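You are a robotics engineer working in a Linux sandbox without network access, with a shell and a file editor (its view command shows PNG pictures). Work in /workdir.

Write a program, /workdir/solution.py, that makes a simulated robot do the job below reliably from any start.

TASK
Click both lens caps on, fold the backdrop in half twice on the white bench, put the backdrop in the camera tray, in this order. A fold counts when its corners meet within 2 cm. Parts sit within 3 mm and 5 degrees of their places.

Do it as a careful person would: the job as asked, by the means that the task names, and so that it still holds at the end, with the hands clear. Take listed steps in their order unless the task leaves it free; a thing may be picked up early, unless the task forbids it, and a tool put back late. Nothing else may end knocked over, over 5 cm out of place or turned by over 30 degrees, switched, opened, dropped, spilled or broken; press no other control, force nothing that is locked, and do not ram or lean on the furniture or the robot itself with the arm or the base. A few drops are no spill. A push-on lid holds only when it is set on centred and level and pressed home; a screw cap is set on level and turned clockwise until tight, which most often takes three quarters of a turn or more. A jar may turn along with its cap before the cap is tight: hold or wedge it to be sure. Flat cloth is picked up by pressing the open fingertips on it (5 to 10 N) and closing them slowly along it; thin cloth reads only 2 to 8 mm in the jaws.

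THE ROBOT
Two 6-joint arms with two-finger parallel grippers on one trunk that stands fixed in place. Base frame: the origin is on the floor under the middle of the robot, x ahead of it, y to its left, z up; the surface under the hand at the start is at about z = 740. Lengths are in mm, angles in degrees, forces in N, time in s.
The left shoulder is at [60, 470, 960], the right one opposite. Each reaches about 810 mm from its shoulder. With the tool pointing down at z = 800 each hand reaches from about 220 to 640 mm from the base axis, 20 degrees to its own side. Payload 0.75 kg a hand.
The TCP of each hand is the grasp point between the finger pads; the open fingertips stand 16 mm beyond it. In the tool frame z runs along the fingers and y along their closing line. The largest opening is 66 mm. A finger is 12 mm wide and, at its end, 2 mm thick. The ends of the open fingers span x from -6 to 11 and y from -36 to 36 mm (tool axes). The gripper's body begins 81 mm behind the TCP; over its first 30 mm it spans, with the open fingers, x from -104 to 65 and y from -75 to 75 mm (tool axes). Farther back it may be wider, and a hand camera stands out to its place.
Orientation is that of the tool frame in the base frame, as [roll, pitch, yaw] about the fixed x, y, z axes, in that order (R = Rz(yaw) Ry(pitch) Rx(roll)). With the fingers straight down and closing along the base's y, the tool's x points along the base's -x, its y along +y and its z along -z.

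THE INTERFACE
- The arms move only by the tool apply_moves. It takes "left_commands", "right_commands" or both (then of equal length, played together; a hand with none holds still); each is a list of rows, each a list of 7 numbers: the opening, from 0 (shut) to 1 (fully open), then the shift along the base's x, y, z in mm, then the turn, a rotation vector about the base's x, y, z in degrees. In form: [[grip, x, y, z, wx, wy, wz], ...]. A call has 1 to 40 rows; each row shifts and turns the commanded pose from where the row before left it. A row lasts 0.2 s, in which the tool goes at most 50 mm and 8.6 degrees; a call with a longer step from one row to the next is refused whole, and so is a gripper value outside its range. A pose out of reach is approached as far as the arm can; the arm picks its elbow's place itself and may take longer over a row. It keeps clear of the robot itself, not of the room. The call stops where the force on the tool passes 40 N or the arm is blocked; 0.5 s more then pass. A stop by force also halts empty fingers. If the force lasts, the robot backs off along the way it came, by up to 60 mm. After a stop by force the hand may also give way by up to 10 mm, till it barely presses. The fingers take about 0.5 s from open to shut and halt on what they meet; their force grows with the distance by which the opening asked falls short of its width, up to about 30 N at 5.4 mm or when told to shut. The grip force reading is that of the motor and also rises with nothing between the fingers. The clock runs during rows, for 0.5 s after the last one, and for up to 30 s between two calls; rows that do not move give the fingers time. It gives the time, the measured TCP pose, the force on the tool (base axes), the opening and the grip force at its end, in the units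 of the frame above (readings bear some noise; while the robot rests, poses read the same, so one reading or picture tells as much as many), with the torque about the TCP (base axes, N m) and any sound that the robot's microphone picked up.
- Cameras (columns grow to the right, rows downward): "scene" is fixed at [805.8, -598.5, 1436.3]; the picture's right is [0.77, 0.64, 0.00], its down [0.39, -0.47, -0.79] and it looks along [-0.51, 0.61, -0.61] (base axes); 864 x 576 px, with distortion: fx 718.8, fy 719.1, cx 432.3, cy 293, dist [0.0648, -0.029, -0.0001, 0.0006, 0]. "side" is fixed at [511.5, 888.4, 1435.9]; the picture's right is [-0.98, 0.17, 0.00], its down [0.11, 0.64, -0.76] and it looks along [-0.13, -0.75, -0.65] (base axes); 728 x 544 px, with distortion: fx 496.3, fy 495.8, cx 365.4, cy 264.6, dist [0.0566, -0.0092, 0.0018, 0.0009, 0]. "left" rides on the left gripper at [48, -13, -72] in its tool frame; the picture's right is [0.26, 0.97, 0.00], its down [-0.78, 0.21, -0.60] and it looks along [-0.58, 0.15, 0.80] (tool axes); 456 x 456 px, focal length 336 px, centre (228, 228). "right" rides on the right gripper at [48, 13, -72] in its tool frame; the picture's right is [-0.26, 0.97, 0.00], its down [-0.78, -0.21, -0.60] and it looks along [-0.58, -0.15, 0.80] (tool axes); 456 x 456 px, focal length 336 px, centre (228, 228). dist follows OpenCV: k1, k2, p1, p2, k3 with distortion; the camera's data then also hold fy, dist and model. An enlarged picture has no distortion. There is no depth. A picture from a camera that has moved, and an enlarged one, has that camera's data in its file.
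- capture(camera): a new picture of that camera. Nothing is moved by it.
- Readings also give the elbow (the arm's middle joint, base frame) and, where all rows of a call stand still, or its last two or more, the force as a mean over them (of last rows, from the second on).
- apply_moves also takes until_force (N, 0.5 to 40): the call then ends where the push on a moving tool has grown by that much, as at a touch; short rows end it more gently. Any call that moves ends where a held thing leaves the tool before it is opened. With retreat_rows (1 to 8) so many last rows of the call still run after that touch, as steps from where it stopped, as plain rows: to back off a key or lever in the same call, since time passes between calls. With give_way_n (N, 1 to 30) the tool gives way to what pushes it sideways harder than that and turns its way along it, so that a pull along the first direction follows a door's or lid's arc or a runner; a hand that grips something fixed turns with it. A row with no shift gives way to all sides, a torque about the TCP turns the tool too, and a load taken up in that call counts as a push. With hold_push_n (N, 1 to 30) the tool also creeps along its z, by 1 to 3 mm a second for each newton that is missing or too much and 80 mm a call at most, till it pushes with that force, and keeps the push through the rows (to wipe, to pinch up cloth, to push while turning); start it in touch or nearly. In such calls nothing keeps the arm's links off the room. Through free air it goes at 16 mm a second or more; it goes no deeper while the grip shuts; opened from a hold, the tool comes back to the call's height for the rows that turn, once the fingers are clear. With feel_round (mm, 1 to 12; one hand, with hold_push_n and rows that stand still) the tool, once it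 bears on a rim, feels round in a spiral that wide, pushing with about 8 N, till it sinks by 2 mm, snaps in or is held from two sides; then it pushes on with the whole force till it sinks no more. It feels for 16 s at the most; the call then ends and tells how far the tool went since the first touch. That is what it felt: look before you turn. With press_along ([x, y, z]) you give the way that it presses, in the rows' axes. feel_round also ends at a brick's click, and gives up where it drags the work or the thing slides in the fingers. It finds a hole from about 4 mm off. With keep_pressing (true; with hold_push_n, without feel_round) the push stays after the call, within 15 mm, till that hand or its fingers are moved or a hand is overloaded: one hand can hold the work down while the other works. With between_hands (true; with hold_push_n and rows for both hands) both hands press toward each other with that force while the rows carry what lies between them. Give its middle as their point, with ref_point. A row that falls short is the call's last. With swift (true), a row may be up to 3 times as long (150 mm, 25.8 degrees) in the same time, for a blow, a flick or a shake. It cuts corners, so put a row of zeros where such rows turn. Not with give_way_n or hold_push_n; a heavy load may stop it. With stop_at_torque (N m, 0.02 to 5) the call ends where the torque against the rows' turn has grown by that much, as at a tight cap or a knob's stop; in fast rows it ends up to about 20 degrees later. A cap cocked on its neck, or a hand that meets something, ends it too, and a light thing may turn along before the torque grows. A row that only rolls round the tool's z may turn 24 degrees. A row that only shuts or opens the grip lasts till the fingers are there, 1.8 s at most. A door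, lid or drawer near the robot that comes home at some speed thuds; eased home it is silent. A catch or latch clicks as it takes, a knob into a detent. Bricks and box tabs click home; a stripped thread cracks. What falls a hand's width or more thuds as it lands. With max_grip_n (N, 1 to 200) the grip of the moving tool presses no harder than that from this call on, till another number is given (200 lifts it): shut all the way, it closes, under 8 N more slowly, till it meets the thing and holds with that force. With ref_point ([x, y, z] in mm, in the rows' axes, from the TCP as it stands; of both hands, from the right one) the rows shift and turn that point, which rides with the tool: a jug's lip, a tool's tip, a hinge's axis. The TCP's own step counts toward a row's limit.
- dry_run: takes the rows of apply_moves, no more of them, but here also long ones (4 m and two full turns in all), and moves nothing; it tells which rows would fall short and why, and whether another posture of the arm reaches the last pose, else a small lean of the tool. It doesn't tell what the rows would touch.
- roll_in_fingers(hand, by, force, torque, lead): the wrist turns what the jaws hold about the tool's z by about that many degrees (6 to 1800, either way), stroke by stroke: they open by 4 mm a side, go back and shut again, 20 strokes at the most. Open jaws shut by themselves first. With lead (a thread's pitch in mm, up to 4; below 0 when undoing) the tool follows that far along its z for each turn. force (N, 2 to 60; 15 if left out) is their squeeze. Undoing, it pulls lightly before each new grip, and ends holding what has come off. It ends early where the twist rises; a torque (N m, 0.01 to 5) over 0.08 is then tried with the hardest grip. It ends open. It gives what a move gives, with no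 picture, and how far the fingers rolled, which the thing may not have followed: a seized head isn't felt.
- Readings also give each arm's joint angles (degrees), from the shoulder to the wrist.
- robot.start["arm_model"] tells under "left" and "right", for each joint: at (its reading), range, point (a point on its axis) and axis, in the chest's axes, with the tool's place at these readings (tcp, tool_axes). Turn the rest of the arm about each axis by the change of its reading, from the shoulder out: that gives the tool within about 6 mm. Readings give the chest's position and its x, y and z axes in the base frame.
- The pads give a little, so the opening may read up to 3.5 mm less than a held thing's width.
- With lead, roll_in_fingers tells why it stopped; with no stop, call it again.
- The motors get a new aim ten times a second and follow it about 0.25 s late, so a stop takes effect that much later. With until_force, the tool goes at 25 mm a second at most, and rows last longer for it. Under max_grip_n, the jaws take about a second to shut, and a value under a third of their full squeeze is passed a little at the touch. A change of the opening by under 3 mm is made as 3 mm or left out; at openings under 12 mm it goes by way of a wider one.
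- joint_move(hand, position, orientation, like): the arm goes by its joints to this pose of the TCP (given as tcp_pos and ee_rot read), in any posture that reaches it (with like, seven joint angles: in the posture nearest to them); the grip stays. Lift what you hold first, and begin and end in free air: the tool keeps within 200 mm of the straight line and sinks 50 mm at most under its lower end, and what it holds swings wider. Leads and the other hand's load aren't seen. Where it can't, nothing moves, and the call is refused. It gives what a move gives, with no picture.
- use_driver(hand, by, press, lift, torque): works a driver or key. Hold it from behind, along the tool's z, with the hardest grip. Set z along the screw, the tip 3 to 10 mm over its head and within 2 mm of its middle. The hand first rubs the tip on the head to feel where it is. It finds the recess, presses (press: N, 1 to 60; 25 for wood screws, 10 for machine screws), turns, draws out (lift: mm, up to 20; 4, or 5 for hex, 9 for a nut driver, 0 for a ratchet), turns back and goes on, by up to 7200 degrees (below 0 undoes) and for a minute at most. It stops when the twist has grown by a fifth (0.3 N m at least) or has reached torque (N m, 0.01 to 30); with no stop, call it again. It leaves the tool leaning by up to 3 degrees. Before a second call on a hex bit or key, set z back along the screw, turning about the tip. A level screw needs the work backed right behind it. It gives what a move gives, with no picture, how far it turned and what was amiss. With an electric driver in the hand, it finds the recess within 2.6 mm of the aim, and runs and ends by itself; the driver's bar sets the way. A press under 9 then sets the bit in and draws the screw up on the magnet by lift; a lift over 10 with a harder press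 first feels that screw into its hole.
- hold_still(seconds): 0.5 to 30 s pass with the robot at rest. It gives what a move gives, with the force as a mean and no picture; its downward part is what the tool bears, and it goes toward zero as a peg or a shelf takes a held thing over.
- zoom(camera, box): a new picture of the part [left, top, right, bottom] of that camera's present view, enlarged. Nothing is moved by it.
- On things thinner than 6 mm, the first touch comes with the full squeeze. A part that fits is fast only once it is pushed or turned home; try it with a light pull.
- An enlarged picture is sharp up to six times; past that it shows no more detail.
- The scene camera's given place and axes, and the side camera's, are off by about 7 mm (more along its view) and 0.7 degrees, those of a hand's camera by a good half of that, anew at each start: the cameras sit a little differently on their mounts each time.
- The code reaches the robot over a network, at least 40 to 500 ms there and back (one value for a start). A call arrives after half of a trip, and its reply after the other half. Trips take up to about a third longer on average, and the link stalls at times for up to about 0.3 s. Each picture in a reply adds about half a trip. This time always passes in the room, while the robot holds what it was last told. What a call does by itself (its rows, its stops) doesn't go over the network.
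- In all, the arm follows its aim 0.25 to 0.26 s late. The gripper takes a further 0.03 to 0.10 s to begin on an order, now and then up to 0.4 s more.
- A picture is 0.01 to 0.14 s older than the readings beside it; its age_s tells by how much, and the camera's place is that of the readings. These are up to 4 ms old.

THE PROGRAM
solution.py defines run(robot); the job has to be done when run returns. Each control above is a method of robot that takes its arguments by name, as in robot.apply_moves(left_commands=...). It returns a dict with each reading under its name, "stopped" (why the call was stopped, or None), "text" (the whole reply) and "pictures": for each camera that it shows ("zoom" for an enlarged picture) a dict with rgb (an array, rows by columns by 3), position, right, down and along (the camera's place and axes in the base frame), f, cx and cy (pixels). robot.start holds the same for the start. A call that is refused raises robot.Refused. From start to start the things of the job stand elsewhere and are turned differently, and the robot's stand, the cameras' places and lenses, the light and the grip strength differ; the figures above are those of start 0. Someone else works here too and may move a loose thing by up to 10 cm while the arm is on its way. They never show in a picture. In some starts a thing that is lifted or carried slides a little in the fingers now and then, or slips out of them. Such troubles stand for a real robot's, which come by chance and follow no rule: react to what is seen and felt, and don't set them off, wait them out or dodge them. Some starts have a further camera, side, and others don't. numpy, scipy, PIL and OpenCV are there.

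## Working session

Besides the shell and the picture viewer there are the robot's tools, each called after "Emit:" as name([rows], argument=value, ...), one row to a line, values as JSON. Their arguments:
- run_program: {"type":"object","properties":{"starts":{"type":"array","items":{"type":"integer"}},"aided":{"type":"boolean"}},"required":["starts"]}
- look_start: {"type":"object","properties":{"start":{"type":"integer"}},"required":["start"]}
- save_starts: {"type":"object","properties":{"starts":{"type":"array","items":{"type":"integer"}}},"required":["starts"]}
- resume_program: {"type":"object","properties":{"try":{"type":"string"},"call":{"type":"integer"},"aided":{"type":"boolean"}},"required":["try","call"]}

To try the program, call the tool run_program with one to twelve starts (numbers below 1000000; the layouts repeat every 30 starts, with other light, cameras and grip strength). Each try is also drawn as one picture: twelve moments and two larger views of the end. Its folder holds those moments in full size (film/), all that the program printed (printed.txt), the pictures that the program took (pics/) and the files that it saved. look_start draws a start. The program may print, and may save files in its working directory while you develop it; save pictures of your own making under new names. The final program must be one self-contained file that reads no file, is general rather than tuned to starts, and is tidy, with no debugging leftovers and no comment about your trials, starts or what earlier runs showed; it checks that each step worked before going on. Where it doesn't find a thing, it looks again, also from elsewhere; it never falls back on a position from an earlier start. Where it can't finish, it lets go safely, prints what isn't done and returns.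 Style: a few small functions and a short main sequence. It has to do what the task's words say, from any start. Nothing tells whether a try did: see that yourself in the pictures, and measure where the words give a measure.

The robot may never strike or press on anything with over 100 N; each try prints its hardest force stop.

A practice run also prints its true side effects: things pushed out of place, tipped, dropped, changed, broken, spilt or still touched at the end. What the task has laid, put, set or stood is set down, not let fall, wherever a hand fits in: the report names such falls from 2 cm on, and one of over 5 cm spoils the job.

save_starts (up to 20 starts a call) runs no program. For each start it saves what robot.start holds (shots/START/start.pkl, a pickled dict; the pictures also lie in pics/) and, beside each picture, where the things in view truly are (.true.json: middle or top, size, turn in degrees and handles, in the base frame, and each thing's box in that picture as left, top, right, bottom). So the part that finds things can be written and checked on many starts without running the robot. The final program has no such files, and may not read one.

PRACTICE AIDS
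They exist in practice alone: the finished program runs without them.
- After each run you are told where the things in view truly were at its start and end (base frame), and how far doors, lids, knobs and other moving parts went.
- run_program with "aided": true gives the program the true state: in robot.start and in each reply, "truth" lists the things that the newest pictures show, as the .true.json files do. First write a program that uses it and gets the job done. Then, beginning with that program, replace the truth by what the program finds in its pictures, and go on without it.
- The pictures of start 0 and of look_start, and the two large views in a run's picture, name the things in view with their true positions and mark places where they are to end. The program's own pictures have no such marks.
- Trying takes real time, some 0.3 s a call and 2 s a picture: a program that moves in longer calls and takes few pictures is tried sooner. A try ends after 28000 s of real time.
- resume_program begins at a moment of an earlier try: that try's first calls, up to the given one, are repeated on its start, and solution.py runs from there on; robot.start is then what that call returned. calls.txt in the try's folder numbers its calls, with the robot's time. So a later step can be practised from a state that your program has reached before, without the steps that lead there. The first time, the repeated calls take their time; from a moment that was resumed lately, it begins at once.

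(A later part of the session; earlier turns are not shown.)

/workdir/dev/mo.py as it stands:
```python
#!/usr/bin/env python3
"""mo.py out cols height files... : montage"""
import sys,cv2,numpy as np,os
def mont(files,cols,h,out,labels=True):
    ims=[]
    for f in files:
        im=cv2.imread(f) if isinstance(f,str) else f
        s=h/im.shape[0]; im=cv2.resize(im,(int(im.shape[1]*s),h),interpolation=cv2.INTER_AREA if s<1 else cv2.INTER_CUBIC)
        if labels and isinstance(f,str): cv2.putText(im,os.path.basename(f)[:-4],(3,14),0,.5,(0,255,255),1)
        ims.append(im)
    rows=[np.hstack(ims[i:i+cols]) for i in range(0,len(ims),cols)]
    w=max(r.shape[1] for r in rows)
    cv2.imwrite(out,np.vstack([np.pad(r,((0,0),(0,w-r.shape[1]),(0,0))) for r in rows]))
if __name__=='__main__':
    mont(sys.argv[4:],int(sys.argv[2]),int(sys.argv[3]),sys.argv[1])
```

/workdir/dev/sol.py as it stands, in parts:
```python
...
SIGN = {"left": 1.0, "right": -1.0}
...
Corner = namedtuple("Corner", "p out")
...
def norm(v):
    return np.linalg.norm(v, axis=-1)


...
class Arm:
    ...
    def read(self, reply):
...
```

```bash
cd /workdir; sed -n 470,930p dev/sol.py
```

```text
def release(rig, hand, opening):
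    """Open the fingers, draw them out along their length and lift them."""
    rig.grip([hand], opening, rows=3)
    p, R = rig.pose(hand)
    rig.move({hand: [Pose(p - 45 * R[:, 2] + height * UP, R) for height in (0, 80)]}, 80)


def search(rig, find, count):
    """Look over the bench with the hand cameras, from one place after another, till so many things are found."""
    found = []
    for x, y, yaw in ((330, 250, 0), (330, 130, 0), (430, 300, 0), (380, 170, 50), (400, 350, -50)):
        rig.move({h: Pose(np.array([x, SIGN[h] * y, BENCH + 240]), down(SIGN[h] * yaw, -10)) for h in HANDS},
                 speed=200, opening=OPENING)
        for hand in HANDS[::-1]:
            found += [p for p in find(rig.view(hand)) if nearest(found, p, 30) is None]
            if len(found) >= count:
                return found
    return found


def locate_lenses(rig):
    """The hand that is to cap the lenses, and their places as that hand sees them, the nearer one first."""
    lenses = sorted(search(rig, find_lenses, 2), key=lambda p: p[0])
    if len(lenses) != 2:
        raise Trouble("the two lenses were not found")
    hand = min(HANDS, key=lambda h: norm(rig.arms[h].shoulder - lenses[0]))
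    for i, lens in enumerate(lenses):
        rig.move({hand: Pose(lens + 35 * UP, down())})
        seen = nearest(find_lenses(close_up(rig, hand, lens, 35)), lens, 20)
        lenses[i] = lens if seen is None else seen
    return hand, lenses


def pick_cap(rig, hand, lenses):
    """Take a loose cap from the bench; the pose in which it was taken, or None if the hand came up empty."""
    def loose(view):
        return [p for p in find_caps(view) if nearest(lenses, p, 450) is not None
                and nearest(lenses, view.onto(view.project(p), GLASS), 25) is None]

    caps = search(rig, loose, 1)
    if not caps:
        raise Trouble("no loose lens cap was found")
    cap = min(caps, key=lambda p: norm(p - lenses[0]))
    rig.move({hand: rig.leaned(hand, cap + [-10, 0, 150], down())})
    view = rig.view(hand)
    others = [view.onto(c[::4], BENCH + 8) for c in contours(green(view) | red(view))]
    cap = nearest(loose(view), cap, 120)
    if cap is None:
        return None
    R = down(*cap_grip(rig, hand, cap, [p for points in others for p in points if norm(p - cap) > 35], lenses))
    rig.move({hand: [Pose(at(cap, GLASS + 40), R), Pose(at(cap, BENCH + 35), R)]}, speed=100)
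    cap = nearest(find_caps(close_up(rig, hand, cap, 40)), cap, 15)
    if cap is not None:
        lower(rig, {hand: Pose(at(cap, BENCH + 3), R)}, (20, 12, 0), speed=20)
        rig.grip([hand], 0, rows=4)
    rise(rig, [hand], GLASS + 50)
    return Pose(at(cap, BENCH + 3), R) if cap is not None and holds_cap(rig, hand) else None


def holds_cap(rig, hand):
    return abs(rig.arms[hand].width - 2 * CAP_RADIUS) < 4


def slide_on(rig, hand, lens, R):
    """Lower the held cap over a lens; true once it is centred and has passed the rim."""
    rig.move({hand: Pose(lens + 60 * UP, R)}, speed=100)
    lower(rig, {hand: Pose(lens, R)}, (32,))
    tips = rig.pose(hand).p
    top = nearest(find_caps(close_up(rig, hand, tips + 10 * UP, 35), tips[2] + 10, 5.0), tips, 15)
    if top is None:
        return False
    goal = lens + CAP_HEIGHT * UP - (top - tips)
    for _ in range(6):      # the same way down gives the same lag, so each pass takes up what the last one missed
        rig.move({hand: [Pose(goal + height * UP, R) for height in (44, 4)]}, 45, onward=True)
        p = rig.pose(hand).p
        if norm((p - goal)[:2]) < 2:
            rig.shift({hand: (goal[2] - 9 - p[2]) * UP}, 30)
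            miss = rig.pose(hand).p - goal
            return norm(miss[:2]) < 3 and miss[2] < -5
    return False


def press_cap(rig, hand, lens, taken):
    """Set the held cap on a lens, level as it was taken, and press it home; true if it clicked."""
    R = rot((90 - bearing(taken.R[:, 1])) * UP) @ taken.R
    for _ in range(4):
        if holds_cap(rig, hand) and slide_on(rig, hand, lens, R):
            plumb = rig.arms[hand].tcp.R @ rig.pose(hand).R.T @ -UP
            rig.play({hand: [np.zeros(7)] * 8}, hold_push_n=22, feel_round=2, press_along=plumb.tolist())
            return "snap" in rig.reply["text"]
    return False


def cap_lenses(rig):
    hand, lenses = locate_lenses(rig)
    for lens in lenses:
        for _ in range(4):
            place = pick_cap(rig, hand, lenses)
            clicked = place is not None and press_cap(rig, hand, lens, place)
            if not clicked and holds_cap(rig, hand):
                rise(rig, [hand], GLASS + 50)
                rig.move({hand: [Pose(at(place.p, GLASS + 45), place.R), Pose(place.p + 20 * UP, place.R)]}, speed=100)
                lower(rig, {hand: place}, (10, -2), speed=20)
            rig.grip([hand], 56, rows=2)
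            rise(rig, [hand], GLASS + 50, speed=60)
            if clicked and nearest(find_caps(close_up(rig, hand, lens, 40), GLASS + 2, 4.0), lens, 4) is not None:
                break
        else:
            raise Trouble("a lens cap would not click on")


# ---------------------------------------------------------------- backdrop

WIDTH, DEPTH = 400.0, 338.0                 # the backdrop drawn taut
PACKET = np.array([192.0, 165.0] * 2)       # its sides when folded twice
WORK = np.array([455.0, 25.0, CLOTH])       # the part of the bench that both hands reach
DIAGONALS = np.array([[-1, 1, 0], [-1, -1, 0], [1, -1, 0], [1, 1, 0]])
FLAT = WORK + DIAGONALS * [DEPTH / 2, WIDTH / 2, 0]
SLANT = -6.0                                # of the first fold, so that the left hand reaches its far end
# Laying the hanging cloth down: ahead of the place of release, height, speed, tilts of the hands.
LAY = ((90, 190, 80, (15, 0)), (205, 175, 80, (40, 35)), (190, 155, 40, (45, 32)),
       (120, 125, 80, (50, 30)), (25, 45, 80, (55, 30)), (0, 25, 80, (55, 30)))
# Turning the strip's left half over like a page: share of the way, ahead, height, roll, tilt, yaw.
PAGE = ((0.12, 40, 62, 45, 62, 0), (0.30, 110, 89, 80, 71, 0), (0.50, 150, 98, 110, 75, -5),
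        (0.73, 130, 86, 140, 75, -16), (0.89, 80, 60, 160, 68, -25), (0.955, 30, 40, 165, 60, -29))
# Steering the page's outer corner home: how far ahead and to the left of the lower corner it is to lie.
MATCH = ((22, 16, 0), (22, 16, 0), (5, 3, 0), (7, 5, 0), (7, 5, 0))


def tilted(yaw, tilt, roll=90):
    """Fingers tilted toward yaw and rolled about their length; at 90 one is above the other."""
    return rot(yaw * UP) @ rot([0, -tilt, 0]) @ down(roll)


def outline_near(view, point, radius):
    """The plainly seen points of the cloth's outline round a point."""
    covered = hidden(view)
    points = np.concatenate([view.onto(c[~covered[c[:, 1], c[:, 0]]], point[2]) for c in contours(green(view))]
                            + [np.zeros((0, 3))])
    return points[norm(points - point) < radius]


def find_edge(view, guess):
    """The point of the cloth's edge that is level with a guess; None unless plainly seen."""
    points = outline_near(view, guess.p, 40) - guess.p
    along = np.cross(UP, guess.out)
    if len(points) < 15:
        return None
    slope, offset = np.polyfit(points @ along, points @ guess.out, 1)
    return Corner(guess.p + offset * guess.out, unit(guess.out - slope * along))


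def cloth_corners(rig):
    """The cloth's corners, anticlockwise from the near left one."""
    for back, aside in ((120, 185), (60, 280), (150, 90)):
        rig.move({h: Pose(WORK + [-back, SIGN[h] * aside, 230], down(0, -12)) for h in HANDS}, 200, OPENING)
        views = {camera: rig.view(camera) for camera in CAMERAS}
        outline = cloth_outline(views.values())
        if outline is not None:
            return [find_corner(views[hand], corner, 25, 30) or corner
                    for corner, hand in zip(outer_corners(outline), ("left", "right", "right", "left"))]
    raise Trouble("the backdrop was not found")


def sides(corners):
    return np.array([norm(a.p - b.p) for a, b in zip(corners, corners[1:] + corners[:1])])


def touch(rig, goals, opening, depth):
    """Set the fingertips down at the goals, softly, and lean on them by depth."""
    rig.move({h: Pose(g.p + 25 * UP, g.R) for h, g in goals.items()}, 80, opening)
    for height, speed in ((18, 30), (9, 30), (-depth, 18)):
        rig.move({h: Pose(g.p + height * UP, g.R) for h, g in goals.items()}, speed, onward=True)


def holds_cloth(rig, hand):
    return rig.arms[hand].opening == 0 and rig.arms[hand].width > 1.0


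def draw_apart(rig, corners, pair):
    """Press on two opposite corners with the shut fingertips and draw them apart till the cloth is taut."""
    pair = dict(zip(HANDS, pair))
    starts = {h: rig.leaned(h, corners[i].p - 32 * corners[i].out, down()) for h, i in pair.items()}
    rig.move({h: Pose(g.p + 70 * UP, g.R) for h, g in starts.items()}, opening=0)
    touch(rig, starts, 0, 3)
    pull = unit(FLAT[pair["left"]] - FLAT[pair["right"]])
    ends = {h: FLAT[i] - 32 * unit(DIAGONALS[i]) + 15 * SIGN[h] * pull for h, i in pair.items()}
    rig.move({h: rig.leaned(h, at(p, rig.pose(h).p[2]), down()) for h, p in ends.items()}, 70, onward=True)
    rise(rig, HANDS, BENCH + 70)


def smooth(rig):
    """Draw the backdrop out flat; its corners."""
    corners = cloth_corners(rig)
    for share in (0.945, 0.935, 0.92):
        for pair in ((0, 2), (3, 1)):
            draw_apart(rig, corners, pair)
            corners = cloth_corners(rig)
        if all(sides(corners) > share * np.array([WIDTH, DEPTH, WIDTH, DEPTH])):
            return corners
    raise Trouble("the backdrop could not be drawn flat")


def pinch_middle(rig, corners, depth):
    """Pinch the flat cloth up in the middle of both side edges; unless both hands get it at once, they let go."""
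    def grips(height):
        return {h: Pose(e.p - 9 * e.out + height * UP, down(bearing(-e.out))) for h, e in edges.items()}

    c = [corner.p for corner in corners]
    edges = {h: Corner((near + far) / 2, SIGN[h] * unit(np.cross(UP, far - near)))
             for h, near, far in zip(HANDS, c[:2], c[:1:-1])}
    rig.move(grips(70), opening=OPENING)
    edges = {h: Corner((find_edge(rig.view(h), e) or e).p, e.out) for h, e in edges.items()}
    touch(rig, grips(0), 48, depth)
    if rig.grip(HANDS, 0, rows=6):
        rise(rig, HANDS, BENCH + 40, speed=60)
        if all(holds_cloth(rig, h) for h in HANDS):
            return True
    rig.grip(HANDS, 48, rows=4)
    rise(rig, HANDS, BENCH + 100, speed=60)
    return False


def fold_first(rig):
    """Lift the flat cloth by its middle line and lay it down doubled; both hands keep hold of the crease."""
    if not any(pinch_middle(rig, smooth(rig), depth) for depth in (6, 7, 8, 9)):
        raise Trouble("the backdrop could not be pinched up")
    rise(rig, HANDS, BENCH + 190, 80)
    turn = rot(SLANT * UP)
    for ahead, height, speed, tilts in LAY:
        rig.move({h: rig.leaned(h, WORK + [-20, 6, height - 1] + turn @ [ahead, SIGN[h] * (WIDTH / 2 - 6), 0],
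                                turn @ rot([0, -tilt, 0]) @ down(-SIGN[h] * 90)) for h, tilt in zip(HANDS, tilts)}, speed)
        if not all(holds_cloth(rig, h) for h in HANDS):
            raise Trouble("the backdrop slipped during the first fold")


def stroke(rig, end, way):
    """Stroke the cloth out toward a corner with the right hand, to take out its wrinkles."""
    end = rig.leaned("right", at(end, BENCH + 3), down(100))
    start = Pose(end.p - 44 * way, end.R)
    rig.move({"right": Pose(start.p + 80 * UP, start.R)}, opening=0)
    touch(rig, {"right": start}, 0, 3)
    rig.shift({"right": end.p - start.p}, 40)
    rise(rig, ["right"], BENCH + 80)


def watch(rig, corner):
    """Put the right hand where its camera looks at the corner, clear of the cloth that is turned over."""
    rig.move({"right": rig.leaned("right", corner + [30, -105, 150], down(100, 5))}, opening=OPENING)


def lower_corner(rig, guess):
    """Where the strip's two right corners lie together; they are stroked out if they don't."""
    for _ in range(3):
        watch(rig, guess.p)
        corner = find_corner(close_up(rig, "right", guess.p, 70), guess, 22)
        if corner is not None:
            return corner.p
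        stroke(rig, guess.p - 15 * guess.out, unit(at(guess.p - rig.pose("left").p, 0)))
    raise Trouble("the corners of the first fold do not meet")


def follow_corner(rig, under, axes):
    """Where a stroke has left the lower corner, which shows as a step in the cloth's right edge."""
    points = outline_near(close_up(rig, "right", under, 70), under, 21)
    picks = [points[np.argmax(points @ axes @ [slope, -1, 0])] for slope in (0.4, 0.1) if len(points)]
    return next((p for p in picks if norm(p - under) < 18), under + 5 * axes[:, 0])


def overhang(rig, under, axes):
    """How far the outermost corner, the last step in the outline, lies ahead and to the left of the lower one."""
    middle = under + axes @ [20, 20, 0]
    ahead, left, _ = ((outline_near(close_up(rig, "right", middle, 70), middle, 65) - under) @ axes).T
    lanes = np.arange(-30, 70, 0.5)
    front = np.array([ahead[left < lane].max(initial=-50) for lane in lanes])
    step = np.flatnonzero(front[4:] - front[:-4] > 2.5).max(initial=0)
    return np.array([front[step + 4], lanes[step + 1], 0])


def steer(rig, axes, gap):
    """Move the held half's free corner by gap; it only follows backward and to the right, and swings as it does."""
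    gap = np.minimum(gap, 0)
    if norm(gap) > 4:
        p, R = rig.pose("left")
        goal = {"left": Pose(at(p + axes @ (gap - [0, 0.65 * gap[0], 0]), BENCH + 34), R)}
        rig.move(goal, 40, onward=True)
        rig.settle(goal, within=3, tries=1)


def match_corners(rig, under, axes):
    """Steer the held half till its free corner lies on the one under it, as the right hand's camera sees them."""
    corner = overhang(rig, under, axes)
    if corner[0] < 10:
        raise Trouble("the free corner of the second fold was not seen")
    stroke(rig, under + axes @ (corner + [-10, 25, 0]), axes[:, 0])
    watch(rig, under)
    p, R = rig.pose("left")
    rig.move({"left": Pose(at(p, BENCH + 34), R)}, 40, onward=True)
    under = follow_corner(rig, under, axes)
    for aim in MATCH:
        steer(rig, axes, aim - overhang(rig, under, axes))
    if norm(overhang(rig, under, axes)) > 20:
        raise Trouble("the corners of the second fold do not meet")


def fold_second(rig):
    """Let go with the right hand, and carry the left end of the crease over to where it was."""
    start, end = (at(rig.pose(h).p, CLOTH + 1) for h in HANDS)
    left = unit(start - end)
    ahead = np.cross(left, UP)
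    rig.grip(["right"], 30, rows=2)
    rise(rig, ["right"], BENCH + 140)
    under = lower_corner(rig, Corner(end + 138 * ahead + 4 * left, unit(ahead - left)))
    for share, out, height, roll, tilt, yaw in PAGE:
        p = at(start + share * (end - start) + out * ahead, BENCH + height)
        rig.move({"left": Pose(p, tilted(bearing(ahead) + yaw, tilt, -90 - roll))}, 100)
        if not holds_cloth(rig, "left"):
            raise Trouble("the backdrop slipped during the second fold")
    match_corners(rig, under, np.c_[ahead, left, UP])
    release(rig, "left", 18)


def packet_corners(rig):
    """The folded cloth's corners, and the right hand's view of it."""
    for ahead, aside, yaw in ((-5, -215, 70), (-120, -150, 20), (-60, -100, 70)):
        rig.move({"right": Pose(WORK + [ahead, aside, 240], down(yaw, -5))}, opening=OPENING)
        view = rig.view("right")
        outline = cloth_outline([view], BENCH + 5)
        if outline is not None:
            return outer_corners(outline), view
    raise Trouble("the folded backdrop was not found")


def is_packet(corners):
    """Whether an outline with these corners is a quarter of the backdrop, with no layer standing out."""
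    return all(abs(sides(corners) - PACKET) < 25)


def fold_backdrop(rig):
    fold_first(rig)
    fold_second(rig)
    rig.swing("left", Pose(WORK + [-75, 125, 230], down(-30)), (0, 80, 0))
    if not is_packet(packet_corners(rig)[0]):
        raise Trouble("the folds came out uneven")


# ---------------------------------------------------------------- tray

TRAY, RIM = 260.0, BENCH + 35.0
SKEW = 12.0                                 # of the scooping fingers from square to the crease
# Working the lower finger in under the packet: inward, and along its crease.
SLICES = ((18, 10), (20, 60), (18, -50))
# Drawing the packet over the rim: the hand's way past the tray's middle, its height and tilt.
DRAW = ((-305, 62, 50), (-197, 70, 46), (-127, 68, 45), (-67, 62, 45), (-17, 50, 45), (23, 40, 38), (50, 29, 32))


def find_tray(view, fingers):
    """The middle of a dark square of the tray's size, and the direction of its left side."""
    dark = (view.rgb.max(axis=2) < 0.66) & ~ndimage.binary_dilation(fingers, iterations=4)
    for pixels in contours(ndimage.binary_opening(dark, iterations=3)):
        middle, size, yaw = cv2.minAreaRect(np.float32(view.onto(pixels, RIM)[:, :2]))
        if max(abs(np.array(size) - TRAY)) < 25:
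            return Corner(at(middle, BENCH), heading((yaw + 45) % 90 + 45))
    return None


def locate_tray(rig):
    """The tray and the left hand's view of it."""
    for x, y, yaw in ((400, 405, 0), (420, 340, 30), (380, 500, -20), (380, 250, 0)):
        rig.move({"left": Pose(np.array([x, y, BENCH + 300]), down(yaw, -15))}, 200, OPENING)
        view = rig.view("left")
        tray = find_tray(view, rig.fingers["left"])
        if tray is not None:
            return tray, view
    raise Trouble("the camera tray was not found")


def scoop(rig):
    """Take all the packet's layers by their crease; how far the hand is from the packet's middle along it."""
    for _ in range(3):
        corners, view = packet_corners(rig)
        along = unit(corners[0].p - corners[3].p)
        way = np.cross(UP, along)
        guess = Corner(corners[3].p + 65 * along, -way)
        R = tilted(bearing(way) + SKEW, 56)
        start = Pose(at((find_edge(view, guess) or guess).p - 12 * way + 14 * heading(bearing(way) + SKEW), BENCH + 20), R)
        rig.move({"right": Pose(WORK + [-125, -355, 250], down())})
        rig.move({"left": Pose(start.p + 70 * UP, R)}, opening=44)
        touch(rig, {"left": start}, 44, 2)
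        ease = max(rig.pose("left").p[2] - start.p[2], 0)
        for i, (inward, aside) in enumerate(SLICES):
            rig.shift({"left": inward * way + aside * along + ease * UP * (i == 0)}, 40)
        if not rig.grip(["left"], 0, rows=6):
            rig.grip(["left"], 0, rows=4)
        if rig.arms["left"].width > 2.7:
            return (rig.pose("left").p - corners[3].p) @ along - PACKET[1] / 2
        rig.grip(["left"], 44, rows=3)
        rig.move({"left": [Pose(start.p - 15 * way + height * UP, R) for height in (5, 150)]}, 60)
    raise Trouble("the folded backdrop could not be picked up")


def draw_into(rig, tray, aside):
    """Draw the held packet low over the bench and the rim, so that it trails flat, and let go."""
    yaw = bearing(-tray.out) + SKEW
    lane = tray.p + (aside - 5) * np.cross(UP, tray.out)
    for past, height, tilt in DRAW:
        rig.move({"left": Pose(lane + past * tray.out + height * UP, tilted(yaw, tilt))}, 60)
        if not holds_cloth(rig, "left"):
            raise Trouble("the backdrop slipped on the way to the tray")
    rig.grip(["left"], 50, rows=3)
    p = rig.pose("left").p + 8 * tray.out + 3 * UP
    rig.move({"left": [Pose(p, tilted(yaw, 25)), Pose(p, tilted(yaw - 10, 15)), Pose(p + 130 * UP, tilted(yaw - 15, 15))]}, 60, 56)


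def stow(rig):
    tray, _ = locate_tray(rig)
    draw_into(rig, tray, scoop(rig))
    tray, view = locate_tray(rig)
    outline = cloth_outline([view], BENCH + 8)
    if outline is None or abs((outline - tray.p) @ rot(bearing(tray.out) * UP))[:, :2].max() > TRAY / 2:
        raise Trouble("the backdrop does not lie inside the tray")
    if not is_packet(outer_corners(outline)):
        raise Trouble("the folds shifted on the way to the tray")


# ---------------------------------------------------------------- the job

STEPS = ((calibrate, "calibrating"), (cap_lenses, "capping the lenses"),
         (fold_backdrop, "folding the backdrop"), (stow, "putting the backdrop in the tray"))


def let_go(rig):
    """Lower whatever is held onto what lies below, open the fingers and lift the hands clear."""
    for hand in HANDS:
        if rig.arms[hand].opening == 0 and rig.arms[hand].width > 1.0:
            p, R = rig.pose(hand)
            rig.move({hand: Pose(at(p, BENCH + 5 + 30 * norm(R[:2, 2])), R)}, 25, until_force=12)
        release(rig, hand, 50)


def run(robot):
    rig = Rig(robot)
    for number, (step, _) in enumerate(STEPS):
        try:
            step(rig)
        except Exception as trouble:
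            print(f"Stopped: {trouble}. Not done: {', '.join(name for _, name in STEPS[number:])}.")
            let_go(rig)
            return
    print("The lens caps are on, and the backdrop lies folded in the camera tray.")
```

```bash
cd /workdir; cat dev/wrap.py; for s in 134 141 143 148; do echo == $s; grep -E '^(OVER|FOLLOW|PAIR|REP|TRAY|PACKET)' runs/068_start$s/log.txt | cut -c1-170; done
```

```text
import sol, pickle, os
from sol import *
np.set_printoptions(precision=1,suppress=True,linewidth=220)
V={}; G={}
_f=None
def log(*a):
    global _f
    if _f is None: _f=open('log.txt','a')
    print(*a,file=_f,flush=True)
def last(rig): return getattr(rig,'reply',rig.robot.start)
def show(rig,tag,hs=HANDS):
    r=last(rig)
    for h in hs:
        a=rig.arms[h]; p=rig.pose(h)
        log(f"{r['t']:6.1f} {tag:9s} {h[0]} p{p.p} lag{a.tcp.p-a.aim.p} F{a.force} w{a.width}", *[l[:150] for l in r['text'].split('\n') if not l.startswith(('t:','left_','right_','chest','left joints','right joints','stops so'))])
def truth(rig,name): return [t for t in last(rig).get('truth',[]) if t['name']==name]
def T(rig):
    for th in truth(rig,'backdrop'): return np.array(th['own_corners'])
def rp(rig,tag,th=-6):
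    c=T(rig)
    if c is not None: log('REP',tag,int(max(norm(a-b) for a in c for b in c).round()),((c-(c[1]+c[2])/2)@rot(th*UP))[:,:2].round().astype(int).tolist(),'at',c[2].astype(int).tolist())
def img(v): return np.ascontiguousarray((np.clip(v.rgb,0,1.15)[...,::-1]*220).astype(np.uint8))
_n=[0]
def save(name,v,pts=()):
    im=img(v); _n[0]+=1
    for p in pts: cv2.drawMarker(im,tuple(int(round(x)) for x in np.clip(p if len(p)==2 else v.project(p),-999,9999)),(255,0,255),0,12)
    cv2.imwrite(f'p{_n[0]:02d}_{name}.png',im)
def snap(rig,tag,at_=(450,30,760),rad=300,cams=('scene',)):
    for c in cams:
        if not hasattr(rig,'whole'): rig.whole={}
        if c not in rig.whole: rig.errors.setdefault(c,np.zeros(12)); rig.whole[c]=rig.view(c)
        save(tag,rig.view(c,rig.box(rig.whole[c],np.array(at_,float),rad)))
class Count:
    def __init__(s,robot,n=0): s._r=robot; s.n=n; s.start=robot.start; s.Refused=robot.Refused
    def __getattr__(s,k):
        f=getattr(s._r,k)
        def g(**kw):
            s.n+=1; r=f(**kw)
            extra=[l[:130] for l in r['text'].split('\n') if r.get('stopped') and 'stop' in l and not l.startswith('stops so') or 'out of reach' in l or 'heard' in l]
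            if extra or r.get('stopped'): log(f"EVENT call {s.n} t {r.get('t')}", r.get('stopped'), *extra)
            return r
        return g
def start_no(): return int(os.getcwd().split('start')[-1].split('_')[0])
def check(name,rig,*extra):
    d={k:v for k,v in rig.__dict__.items() if k not in('robot',)}
    pickle.dump((rig.robot.n,d,extra),open(name+'.pkl','wb')); log('CHECK',name,rig.robot.n,'t',last(rig)['t'])
def restore(robot,path):
    n,d,extra=pickle.load(open('/workdir/runs/'+path+'.pkl','rb')); rig=Rig.__new__(Rig); rig.__dict__.update(d); rig.robot=Count(robot,n); G['rig']=rig; return (rig,)+tuple(extra)
def after(name):
    def deco(hook):
        f=getattr(sol,name)
        def g(*a,**k):
            r=f(*a,**k); hook(r,*a,**k); return r
        setattr(sol,name,g); return hook
    return deco
@after('adjust')
def _(r,sights,tips,marks): log('ADJ',{c:sum(v.camera==c for v,_,_ in sights) for c in CAMERAS},'gap med/max',np.median(r[2]).round(1),r[2].max().round(1))
@after('cloth_corners')
def _(r,rig):
    c=T(rig); log('FOUR',sides(r).round(), '' if c is None else (np.array([x.p for x in r])-c)[:,:2].round().astype(int).tolist())
@after('outline_near')
def _(r,view,*a): G['view']=view
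@after('follow_corner')
def _(r,rig,under,axes):
    c=T(rig); log('FOLLOW',((r-under)@axes)[:2].round(),'' if c is None else ((c[2]-r)@axes)[:2].round())
@after('pinch_middle')
def _(r,rig,*a): log('PINCH',r,[rig.arms[h].width for h in HANDS])
@after('pick_cap')
def _(r,rig,hand,lenses): log('PICK',r is not None,rig.arms[hand].width)
@after('press_cap')
def _(r,rig,*a): log('PRESS',r)
@after('match_corners')
def _(r,rig,*a): rp(rig,'matched'); show(rig,'matched',['left'])
@after('fold_first')
def _(r,rig,*a):
    c=T(rig)
    if c is not None: log('PAIR',(c[0]-c[3])[:2],(c[1]-c[2])[:2])
@after('fold_second')
def _(r,rig,*a): rp(rig,'folded'); snap(rig,'folded',(480,-70,745),170)
@after('stroke')
def _(r,rig,*a): rp(rig,'stroked')
@after('touch')
def _(r,rig,goals,*a): show(rig,'touch',list(goals))
@after('find_tray')
def _(r,view,f): log('TRAY',r and (r.p[:2],r.out[:2]))
@after('packet_corners')
def _(r,rig): save('packet',r[1],[c.p for c in r[0]]); log('PACKET',sides(r[0]).round())
@after('scoop')
def _(r,rig): rp(rig,'scooped'); log('W',rig.arms['left'].width,'aside',round(r))
@after('draw_into')
def _(r,rig,*a): rp(rig,'end',0); snap(rig,'end',(465,405,750),170)
@after('is_packet')
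def _(r,c): log('ISPACKET',r,sides(c).round())
@after('locate_tray')
def _(r,rig): save('tray',r[1])
@after('locate_lenses')
def _(r,rig): log('LENSES',r[0],np.array(r[1]).round(1).tolist())
def caps(rig): return [t['centre']+[t.get('tilt')] for t in truth(rig,'lens cap')]
@after('pick_cap')
def _(r,rig,*a): log('CAPS',caps(rig),'t',last(rig)['t'])
def full(robot,rig=None,first=0):
    rig=G['rig']=rig or Rig(Count(robot))
    names=['cal','capped','page','stowed']
    for n,(step,name) in enumerate(STEPS):
        if n<first: continue
        try: step(rig)
        except (Trouble,robot.Refused) as e:
            log('TROUBLE',name,e); snap(rig,'trouble'); sol.let_go(rig); return
        check(names[n],rig)
        if n==1: log('CAPS',caps(rig)); snap(rig,'capped',(480,-250,780),170)
    log('DONE')
@after('smooth')
def _(r,rig): check('flat',rig,r)
@after('fold_first')
def _(r,rig,*a): check('lay1',rig)
@after('overhang')
def _(r,rig,under,axes):
    c=T(rig); save('over',G['view'],[under,under+axes@r]); a=rig.arms['left']
    log('OVER',r[:2].round(),'' if c is None else ((c-c[2])@axes)[[0,3,1],:2].round().astype(int).tolist(),'hand',((rig.pose('left').p-under)@axes).round())
@after('fold_first')
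def _(r,rig,*a):
    pass
_mv=Rig.move
def mv(rig,goals,*a,**k):
    r=_mv(rig,goals,*a,**k)
    if G.get('trace'):
        c=T(rig); p=rig.pose('left').p
        log('MV',p.round(),'w',rig.arms['left'].width,'' if c is None else (c-p).round().astype(int).tolist(),'' if c is None else 'U%d'%round((c[0]+c[3]-c[1]-c[2])[1]/2))
        if G.get('film'): snap(rig,'draw',at(p,760)-[0,70,0],170)
    return r
Rig.move=mv
_di=sol.draw_into
def di(*a):
    G['trace']=True; _di(*a); G['trace']=False
sol.draw_into=di
_pl=Rig.play
def pl(rig,rows,**k):
    r=_pl(rig,rows,**k)
    if G.get('captrace'):
        a=rig.arms['right']; p=rig.pose('right'); t=rig.reply['text']
        near=sorted(caps(rig),key=lambda c:norm(np.array(c[:3])-p.p))[:1]
        log('PL',rig.robot.n,rig.reply['t'],p.p,'tilt',(rotvec(p.R@down().T))[:2],'lag',a.tcp.p-a.aim.p,'F',a.force,'w',a.width,near,*([l[:200] for l in t.split('\n') if not l.startswith(('t:','left_','right_','chest','left joints','right joints','stops so'))] if k else []))
    return r
Rig.play=pl
_pc=sol.press_cap
def pc(*a):
    G['captrace']=True; r=_pc(*a); G['captrace']=False; return r
sol.press_cap=pc
@after('find_caps')
def _(r,view,*a):
    if G.get('captrace'): log('TOP',r)
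_lc=sol.lower_corner
def lc(rig,guess):
    G['lc']=guess; r=_lc(rig,guess); G['lc']=None; return r
sol.lower_corner=lc
@after('find_corner')
def _(r,view,*a):
    if G.get('lc'):
        save('low',view,[G['lc'].p]+([r.p] if r else [])); c=T(G['rig'])
        log('LOW',r and (r.p-G['lc'].p)[:2].round(), '' if c is None else (c[1:3]-G['lc'].p).round().tolist())
_st=sol.stroke
def st(rig,*a): rp(rig,'prestroke'); _st(rig,*a)
sol.stroke=st
@after('slide_on')
def _(r,rig,*a): log('SLIDE',r)
@after('cap_grip')
def _(r,rig,hand,cap,*a): log('GRIP',r,cap[:2])

== 134
PAIR [-2.  6.] [1. 4.]
OVER [30. 35.] [[16, 24], [31, 37], [1, 5]] hand [-115.   21.   23.]
REP prestroke 48 [[15, 21], [0, 3], [0, -3], [30, 35]] at [558, -171, 745]
REP stroked 28 [[5, 8], [-1, 2], [1, -2], [16, 20]] at [570, -176, 744]
FOLLOW [10. -4.] [ 1. -1.]
OVER [17. 20.] [[3, 10], [15, 22], [-1, 5]] hand [-127.   26.   20.]
OVER [13. 16.] [[-2, 4], [11, 16], [-1, 5]] hand [-127.   20.   34.]
OVER [13. 15.] [[-2, 4], [11, 16], [-1, 5]] hand [-127.   20.   34.]
OVER [4. 3.] [[-13, -9], [4, 5], [-2, 6]] hand [-135.   12.   42.]
OVER [4. 3.] [[-13, -9], [4, 5], [-2, 6]] hand [-135.   12.   42.]
OVER [ 0. -3.] [[-13, -9], [4, 5], [-2, 6]] hand [-135.   12.   42.]
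REP matched 22 [[-12, -12], [-1, 3], [1, -3], [4, 2]] at [569, -178, 743]
REP folded 21 [[-13, -11], [-1, 3], [1, -3], [3, 1]] at [569, -178, 743]
PACKET [209. 164. 197. 172.]
TRAY (array([472.1, 403.4]), array([0., 1.]))
PACKET [208. 163. 200. 172.]
REP scooped 21 [[-13, -11], [-1, 3], [1, -3], [3, 1]] at [569, -179, 743]
REP end 14 [[-14, -1], [0, 1], [0, -1], [-4, 3]] at [540, 300, 748]
TRAY (array([471.5, 403.4]), array([0., 1.]))
== 141
PAIR [-1.  7.] [0. 4.]
OVER [35. 33.] [[25, 22], [37, 37], [2, 4]] hand [-111.   19.   27.]
REP prestroke 52 [[24, 20], [1, 2], [-1, -2], [36, 35]] at [555, -164, 745]
REP stroked 35 [[15, 8], [1, 3], [-1, -3], [24, 22]] at [564, -170, 743]
FOLLOW [ 7. -7.] [0. 8.]
OVER [25. 24.] [[16, 11], [25, 25], [1, 6]] hand [-119.   27.   25.]
OVER [21. 18.] [[9, 4], [20, 19], [1, 6]] hand [-123.   22.   29.]
OVER [21. 18.] [[9, 4], [20, 19], [1, 6]] hand [-123.   22.   29.]
OVER [6. 4.] [[-8, -13], [5, 2], [1, 6]] hand [-138.   15.   31.]
OVER [6. 4.] [[-8, -13], [5, 2], [1, 6]] hand [-138.   15.   31.]
OVER [5. 3.] [[-8, -13], [5, 2], [1, 6]] hand [-138.   15.   31.]
REP matched 21 [[-8, -16], [1, 3], [-1, -3], [4, -1]] at [564, -170, 742]
REP folded 20 [[-8, -15], [1, 3], [-1, -3], [4, -1]] at [564, -170, 742]
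PACKET [200. 154. 207. 177.]
TRAY (array([471.5, 398.2]), array([0., 1.]))
PACKET [200. 153. 208. 177.]
REP scooped 16 [[-9, -9], [1, 3], [-1, -3], [4, -1]] at [556, -197, 742]
REP end 11 [[-9, 4], [1, 0], [-1, 0], [-4, 5]] at [525, 279, 767]
TRAY (array([471.9, 398.4]), array([0., 1.]))
== 143
PAIR [-2.  5.] [0. 5.]
OVER [32. 35.] [[18, 25], [33, 37], [0, 6]] hand [-108.   23.   24.]
REP prestroke 50 [[18, 22], [0, 3], [0, -3], [33, 34]] at [543, -182, 745]
REP stroked 30 [[10, 8], [0, 3], [0, -3], [19, 20]] at [554, -186, 744]
FOLLOW [10. -4.] [-9. -6.]
OVER [19. 22.] [[10, 10], [19, 22], [-1, 6]] hand [-119.   27.   22.]
OVER [15. 16.] [[4, 6], [15, 19], [-1, 7]] hand [-120.   22.   30.]
OVER [15. 16.] [[4, 6], [15, 19], [-1, 7]] hand [-120.   22.   30.]
OVER [6. 3.] [[-7, -8], [5, 6], [-1, 8]] hand [-129.   14.   36.]
OVER [6. 3.] [[-7, -8], [5, 6], [-1, 8]] hand [-129.   14.   36.]
OVER [6. 3.] [[-7, -8], [5, 6], [-1, 8]] hand [-129.   14.   36.]
REP matched 18 [[-7, -12], [0, 4], [0, -4], [6, 2]] at [553, -189, 742]
REP folded 19 [[-7, -12], [0, 4], [0, -4], [6, 2]] at [553, -189, 742]
PACKET [196. 155. 207. 175.]
TRAY (array([474.1, 406.8]), array([-0.,  1.]))
PACKET [197. 154. 206. 175.]
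REP scooped 19 [[-7, -12], [0, 4], [0, -4], [6, 2]] at [552, -192, 742]
REP end 9 [[-2, 0], [0, 0], [0, 0], [4, 6]] at [535, 309, 747]
TRAY (array([473.8, 406.5]), array([-0.,  1.]))
== 148
PAIR [-4.  6.] [0. 5.]
OVER [36. 26.] [[25, 22], [36, 28], [0, 5]] hand [-112.   23.   18.]
REP prestroke 46 [[25, 19], [0, 3], [0, -3], [36, 25]] at [559, -176, 745]
REP stroked 29 [[15, 3], [0, 3], [0, -3], [25, 11]] at [564, -180, 744]
FOLLOW [18.  2.] [-14.  -9.]
OVER [11.  6.] [[15, 5], [25, 14], [-1, 7]] hand [-136.   21.   18.]
OVER [10.  6.] [[15, 5], [25, 14], [-1, 7]] hand [-136.   21.   18.]
OVER [10.  6.] [[15, 5], [25, 14], [-1, 7]] hand [-136.   21.   18.]
OVER [2. 0.] [[5, 0], [15, 7], [-2, 7]] hand [-140.   20.   34.]
OVER [3. 0.] [[5, 0], [15, 7], [-2, 7]] hand [-140.   20.   34.]
OVER [2. 0.] [[5, 0], [15, 7], [-2, 7]] hand [-140.   20.   34.]
REP matched 17 [[6, -4], [-1, 3], [1, -3], [16, 3]] at [564, -180, 743]
REP folded 17 [[7, -5], [0, 3], [0, -3], [16, 2]] at [564, -179, 743]
PACKET [199. 169. 201. 181.]
TRAY (array([463. , 408.7]), array([-0.,  1.]))
PACKET [198. 169. 200. 182.]
REP scooped 17 [[6, -4], [0, 3], [0, -3], [16, 3]] at [564, -181, 743]
REP end 18 [[6, 4], [0, 2], [0, -2], [14, 8]] at [525, 302, 748]
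TRAY (array([462.4, 408.7]), array([-0.,  1.]))
```

```bash
cd /workdir; for d in runs/06[678]_start*; do echo -n "${d#runs/} "; grep -E '^(FOLLOW|REP prestroke|REP stroked)' $d/log.txt | sed -E 's/REP (pre)?stroked? [0-9]+ .* at//' | tr '\n' ' ' | cut -c1-150; echo; done; grep -E '^(MV|W )' runs/068_start141/log.txt | cut -c1-150;  grep -E '^(MV|W )' runs/068_start142/log.txt | cut -c1-150; ls runs/068_start141/*.png runs/068_start148/*.png | xargs -n1 basename | tr '\n' ' '
```

```text
066_start105  [552, -181, 745]  [563, -182, 745] FOLLOW [10.  1.] [ -3. -10.] 

066_start114  [556, -180, 745]  [560, -187, 744] FOLLOW [ 3. -7.] [-1. -6.] 

066_start117  [551, -181, 745]  [551, -183, 744] FOLLOW [-1. -1.] [-2. -8.] 

066_start121  [560, -176, 746]  [567, -177, 745] FOLLOW [5. 2.] [ 1. -5.] 

066_start125  [563, -185, 745]  [575, -184, 743] FOLLOW [11.  2.] [  2. -10.] 

066_start126  [558, -173, 746]  [562, -176, 745] FOLLOW [ 3. -2.] [ 2. -3.] 

066_start127  [554, -179, 745]  [560, -180, 744] FOLLOW [ 4. -0.] [ 1. -7.] 

066_start128  [551, -173, 746]  [556, -175, 745] FOLLOW [ 3. -2.] [-2. -3.] 

066_start129  [551, -174, 746]  [555, -178, 746] FOLLOW [ 2. -3.] [-1. -7.] 

066_start130  [555, -188, 741]  [562, -186, 741] FOLLOW [5. 2.] [-1. -4.] 

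066_start131  [548, -177, 746]  [551, -176, 747] FOLLOW [-5.  1.] [ 3. -7.] 

066_start75  [555, -182, 746]  [553, -185, 743]  [551, -185, 744]  [559, -189, 743] FOLLOW [ 6. -2.] [ -3. -11.] 

067_start130  [548, -177, 745]  [550, -180, 744] FOLLOW [ 0. -3.] [-1. -5.] 

067_start132  [557, -178, 745]  [562, -178, 745] FOLLOW [ 3. -0.] [-0. -8.] 

067_start133  [546, -176, 745]  [555, -180, 744] FOLLOW [ 8. -3.] [-6. -6.] 

067_start134  [557, -170, 745]  [569, -172, 744] FOLLOW [ 8. -1.] [ 1. -2.] 

067_start135  [552, -184, 745]  [550, -187, 744]  [545, -189, 743]  [548, -192, 743] FOLLOW [-2. -6.] [ -3. -10.] 

067_start136  [552, -172, 744]  [551, -175, 743] FOLLOW [-4. -3.] [-1. -1.] 

067_start137  [559, -176, 745]  [568, -177, 743] FOLLOW [7. 1.] [ 4. -5.] 

067_start138  [555, -175, 744]  [561, -178, 743] FOLLOW [ 4. -2.] [ 1. -4.] 

067_start140  [552, -168, 745]  [556, -174, 743] FOLLOW [ 3. -6.] [-2.  2.] 

068_start114  [557, -182, 745]  [561, -187, 745] FOLLOW [ 4. -4.] [ 0. -8.] 

068_start134  [558, -171, 745]  [570, -176, 744] FOLLOW [10. -4.] [ 1. -1.] 

068_start135  [551, -184, 745]  [554, -186, 745] FOLLOW [ 1. -1.] [ -3. -12.] 

068_start141  [555, -164, 745]  [564, -170, 743] FOLLOW [ 7. -7.] [0. 8.] 

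068_start142  [550, -174, 744]  [556, -179, 744] FOLLOW [ 5. -5.] [-7. -1.] 

068_start143  [543, -182, 745]  [554, -186, 744] FOLLOW [10. -4.] [-9. -6.] 

068_start144  [553, -176, 745]  [559, -173, 745] FOLLOW [4. 4.] [-1. -5.] 

068_start145  [563, -171, 745]  [571, -174, 743] FOLLOW [ 6. -2.] [4. 1.] 

068_start146  [565, -173, 744]  [567, -175, 744] FOLLOW [-1. -2.] [ 7. -0.] 

068_start147  [553, -181, 745]  [559, -184, 743] FOLLOW [ 6. -3.] [-3. -7.] 

068_start148  [559, -176, 745]  [564, -180, 744] FOLLOW [18.  2.] [-14.  -9.] 

068_start75  [551, -178, 746]  [563, -179, 744] FOLLOW [11.  1.] [ -4. -10.] 

W 3.6 aside -3
MV [471.  98. 775.] w 3.6 [[51, -161, -29], [66, -162, -33], [65, -167, -32], [63, -158, -30]] U5
MV [473. 203. 792.] w 3.6 [[42, -156, -46], [56, -156, -50], [55, -162, -49], [53, -153, -47]] U4
MV [472. 272. 790.] w 3.6 [[40, -159, -44], [55, -162, -48], [54, -167, -46], [52, -156, -45]] U7
MV [472. 333. 790.] w 3.6 [[46, -155, -44], [61, -159, -48], [60, -165, -46], [58, -152, -45]] U8
MV [475. 381. 786.] w 3.6 [[55, -145, -38], [65, -155, -45], [63, -157, -45], [60, -144, -38]] U12
MV [473. 419. 776.] w 3.3 [[47, -136, 8], [57, -138, 10], [55, -138, 12], [53, -136, 4]] U2
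MV [473. 444. 766.] w 3.3 [[44, -161, -3], [54, -165, -1], [52, -165, 2], [49, -160, -6]] U4
MV [464. 447. 882.] w 56.1 [[53, -164, -120], [63, -168, -117], [61, -168, -115], [58, -163, -122]] U4
W 8.3 aside 0
MV [476. 103. 775.] w 7.8 [[67, -134, -29], [73, -132, -34], [76, -138, -32], [77, -132, -31]] U2
MV [476. 211. 789.] w 7.8 [[60, -130, -43], [66, -128, -48], [68, -134, -46], [70, -128, -45]] U2
MV [475. 279. 790.] w 7.8 [[58, -133, -44], [65, -132, -49], [67, -138, -47], [69, -132, -46]] U2
MV [476. 339. 789.] w 7.8 [[64, -134, -43], [70, -132, -48], [72, -138, -47], [74, -132, -46]] U2
MV [475. 388. 786.] w 7.8 [[67, -131, -5], [71, -136, -15], [73, -138, -14], [75, -131, -6]] U6
MV [474. 427. 775.] w 7.8 [[64, -140, -23], [70, -143, -27], [71, -146, -25], [73, -139, -25]] U5
MV [474. 453. 764.] w 7.8 [[65, -144, -14], [71, -147, -18], [72, -150, -17], [74, -143, -16]] U5
MV [469. 459. 877.] w 55.7 [[70, -149, -127], [76, -152, -132], [77, -155, -130], [79, -149, -129]] U4
film.png p01_capped.png p02_low.png p03_over.png p04_over.png p05_over.png p06_over.png p07_over.png p08_over.png p09_over.png p10_folded.png p11_packet.png p12_tray.png p13_packet.png p14_end.png p15_tray.png p16_trouble.png film.png p01_capped.png p02_low.png p03_over.png p04_over.png p05_over.png p06_over.png p07_over.png p08_over.png p09_over.png p10_folded.png p11_packet.png p12_tray.png p13_packet.png p14_end.png p15_tray.png 
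```

```bash
cd /workdir; python3 dev/mo.py m.png 4 330 runs/068_start141/p11_packet.png runs/068_start141/p14_end.png runs/068_start141/p15_tray.png runs/068_start142/p14_end.png runs/068_start148/p03_over.png runs/068_start148/p04_over.png runs/068_start143/p04_over.png runs/068_start142/p04_over.png; for d in runs/068_start*; do echo -n "${d#runs/} "; grep -E '^W ' $d/log.txt | tr '\n' ' '; grep -E '^MV' $d/log.txt | tail -2 | cut -c1-26 | tr '\n' ' '; grep -E '^MV' $d/log.txt | head -1 | cut -c26-70; done
```

```text
068_start114 W 8.8 aside -4 MV [468. 459. 766.] w 8.6  MV [466. 476. 879.] w 55.4  [[64, -142, -36], [71, -139, -41], [73, -145
068_start134 W 8.7 aside 1 MV [471. 450. 766.] w 8.7  MV [469. 460. 879.] w 55.7  [[64, -141, -29], [78, -133, -34], [80, -139
068_start135 W 8.4 aside -2 MV [466. 458. 766.] w 8.2  MV [461. 471. 877.] w 56.2  [[71, -139, -33], [70, -143, -36], [74, -145
068_start141 W 3.6 aside -3 MV [473. 444. 766.] w 3.3  MV [464. 447. 882.] w 56.1  [[51, -161, -29], [66, -162, -33], [65, -167
068_start142 W 8.3 aside 0 MV [474. 453. 764.] w 7.8  MV [469. 459. 877.] w 55.7  [[67, -134, -29], [73, -132, -34], [76, -138
068_start143 W 8.7 aside 1 MV [474. 454. 767.] w 3.0  MV [474. 463. 881.] w 56.1  [[57, -140, -30], [62, -132, -35], [63, -140
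068_start144 W 7.3 aside -2 MV [464. 455. 763.] w 6.7  MV [459. 470. 875.] w 55.7  [[71, -144, -33], [72, -141, -37], [75, -146
068_start145 W 8.1 aside 1 MV [462. 450. 766.] w 8.1  MV [455. 457. 880.] w 56.0  [[80, -134, -31], [85, -132, -36], [86, -138
068_start146 W 7.9 aside -1 MV [465. 451. 766.] w 7.8  MV [456. 460. 878.] w 55.9  [[76, -138, -32], [82, -131, -36], [84, -138
068_start147 W 3.1 aside -1 MV [458. 457. 765.] w 3.1  MV [445. 468. 876.] w 56.2  [[64, -145, -32], [69, -139, -37], [72, -143
068_start148 W 8.6 aside -1 MV [461. 457. 766.] w 7.0  MV [450. 470. 880.] w 55.9  [[78, -134, -35], [71, -133, -40], [73, -140
068_start75 W 7.4 aside -2 MV [465. 457. 765.] w 5.0  MV [458. 470. 877.] w 56.1  [[57, -150, -32], [63, -146, -36], [66, -149
```

View /workdir/m.png

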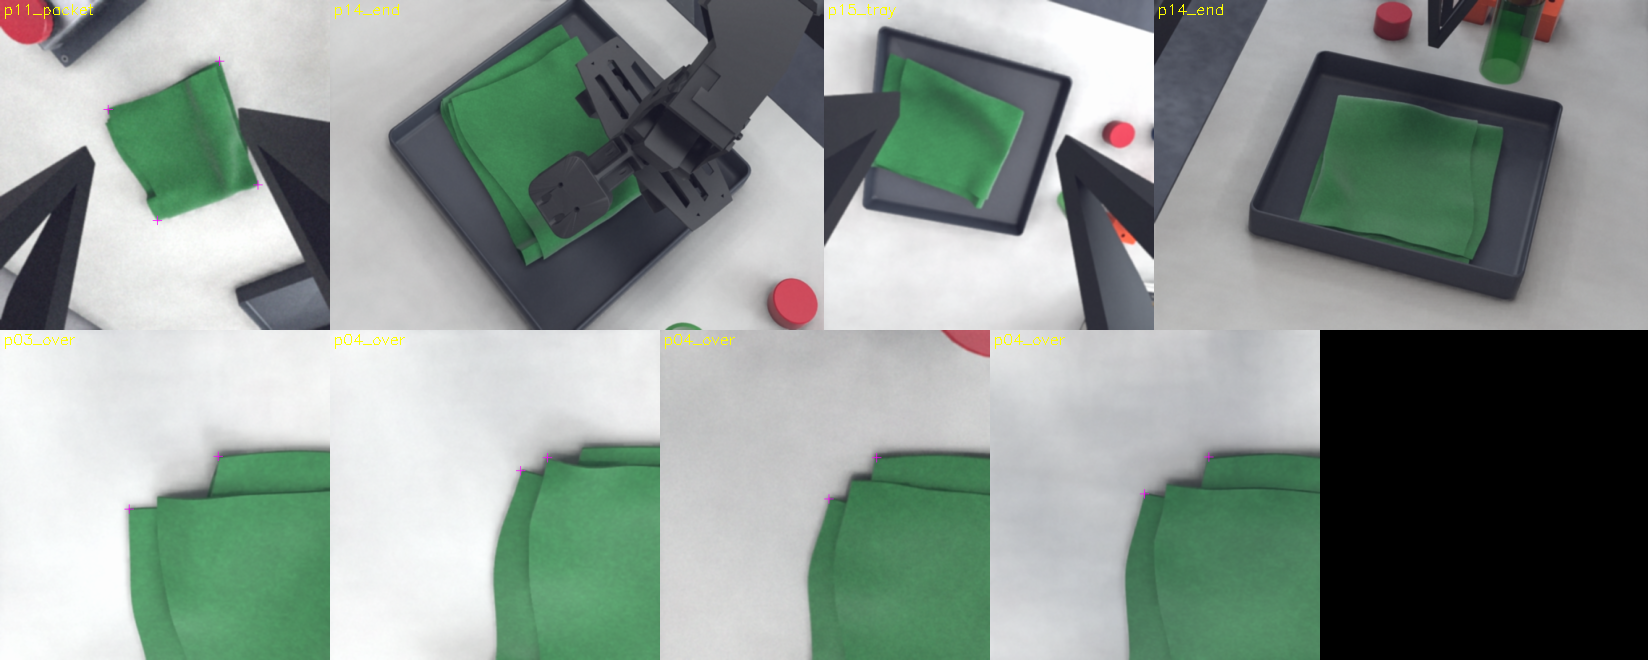

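```bash
cd /workdir; python3 - <<'E'
s=open('dev/sol.py').read()
def rep(a,b):
    global s
    assert s.count(a)==1,a
    s=s.replace(a,b)
rep("(-17, 50, 45), (23, 40, 38), (50, 29, 32))","(-17, 50, 45), (28, 40, 38), (60, 29, 32))")
rep("if norm(p - under) < 18), under + 5","if norm(p - under) < 15), under + 5")
rep("MATCH = ((22, 16, 0), (22, 16, 0), (5, 3, 0), (7, 5, 0), (7, 5, 0))","MATCH = ((22, 16, 0), (22, 16, 0), (5, 6, 0), (7, 8, 0), (7, 8, 0))")
rep("SLANT = -6.0 ","CREASE = {\"left\": 0.51, \"right\": 0.5}       # share of the side edges; the second fold's outer layer needs more\nSLANT = -6.0 ")
rep("edges = {h: Corner((near + far) / 2, SIGN[h]","edges = {h: Corner(near + CREASE[h] * (far - near), SIGN[h]")
open('dev/sol.py','w').write(s)
E
cp dev/sol.py dev/sol_069.py
```

```text
(no output)
```

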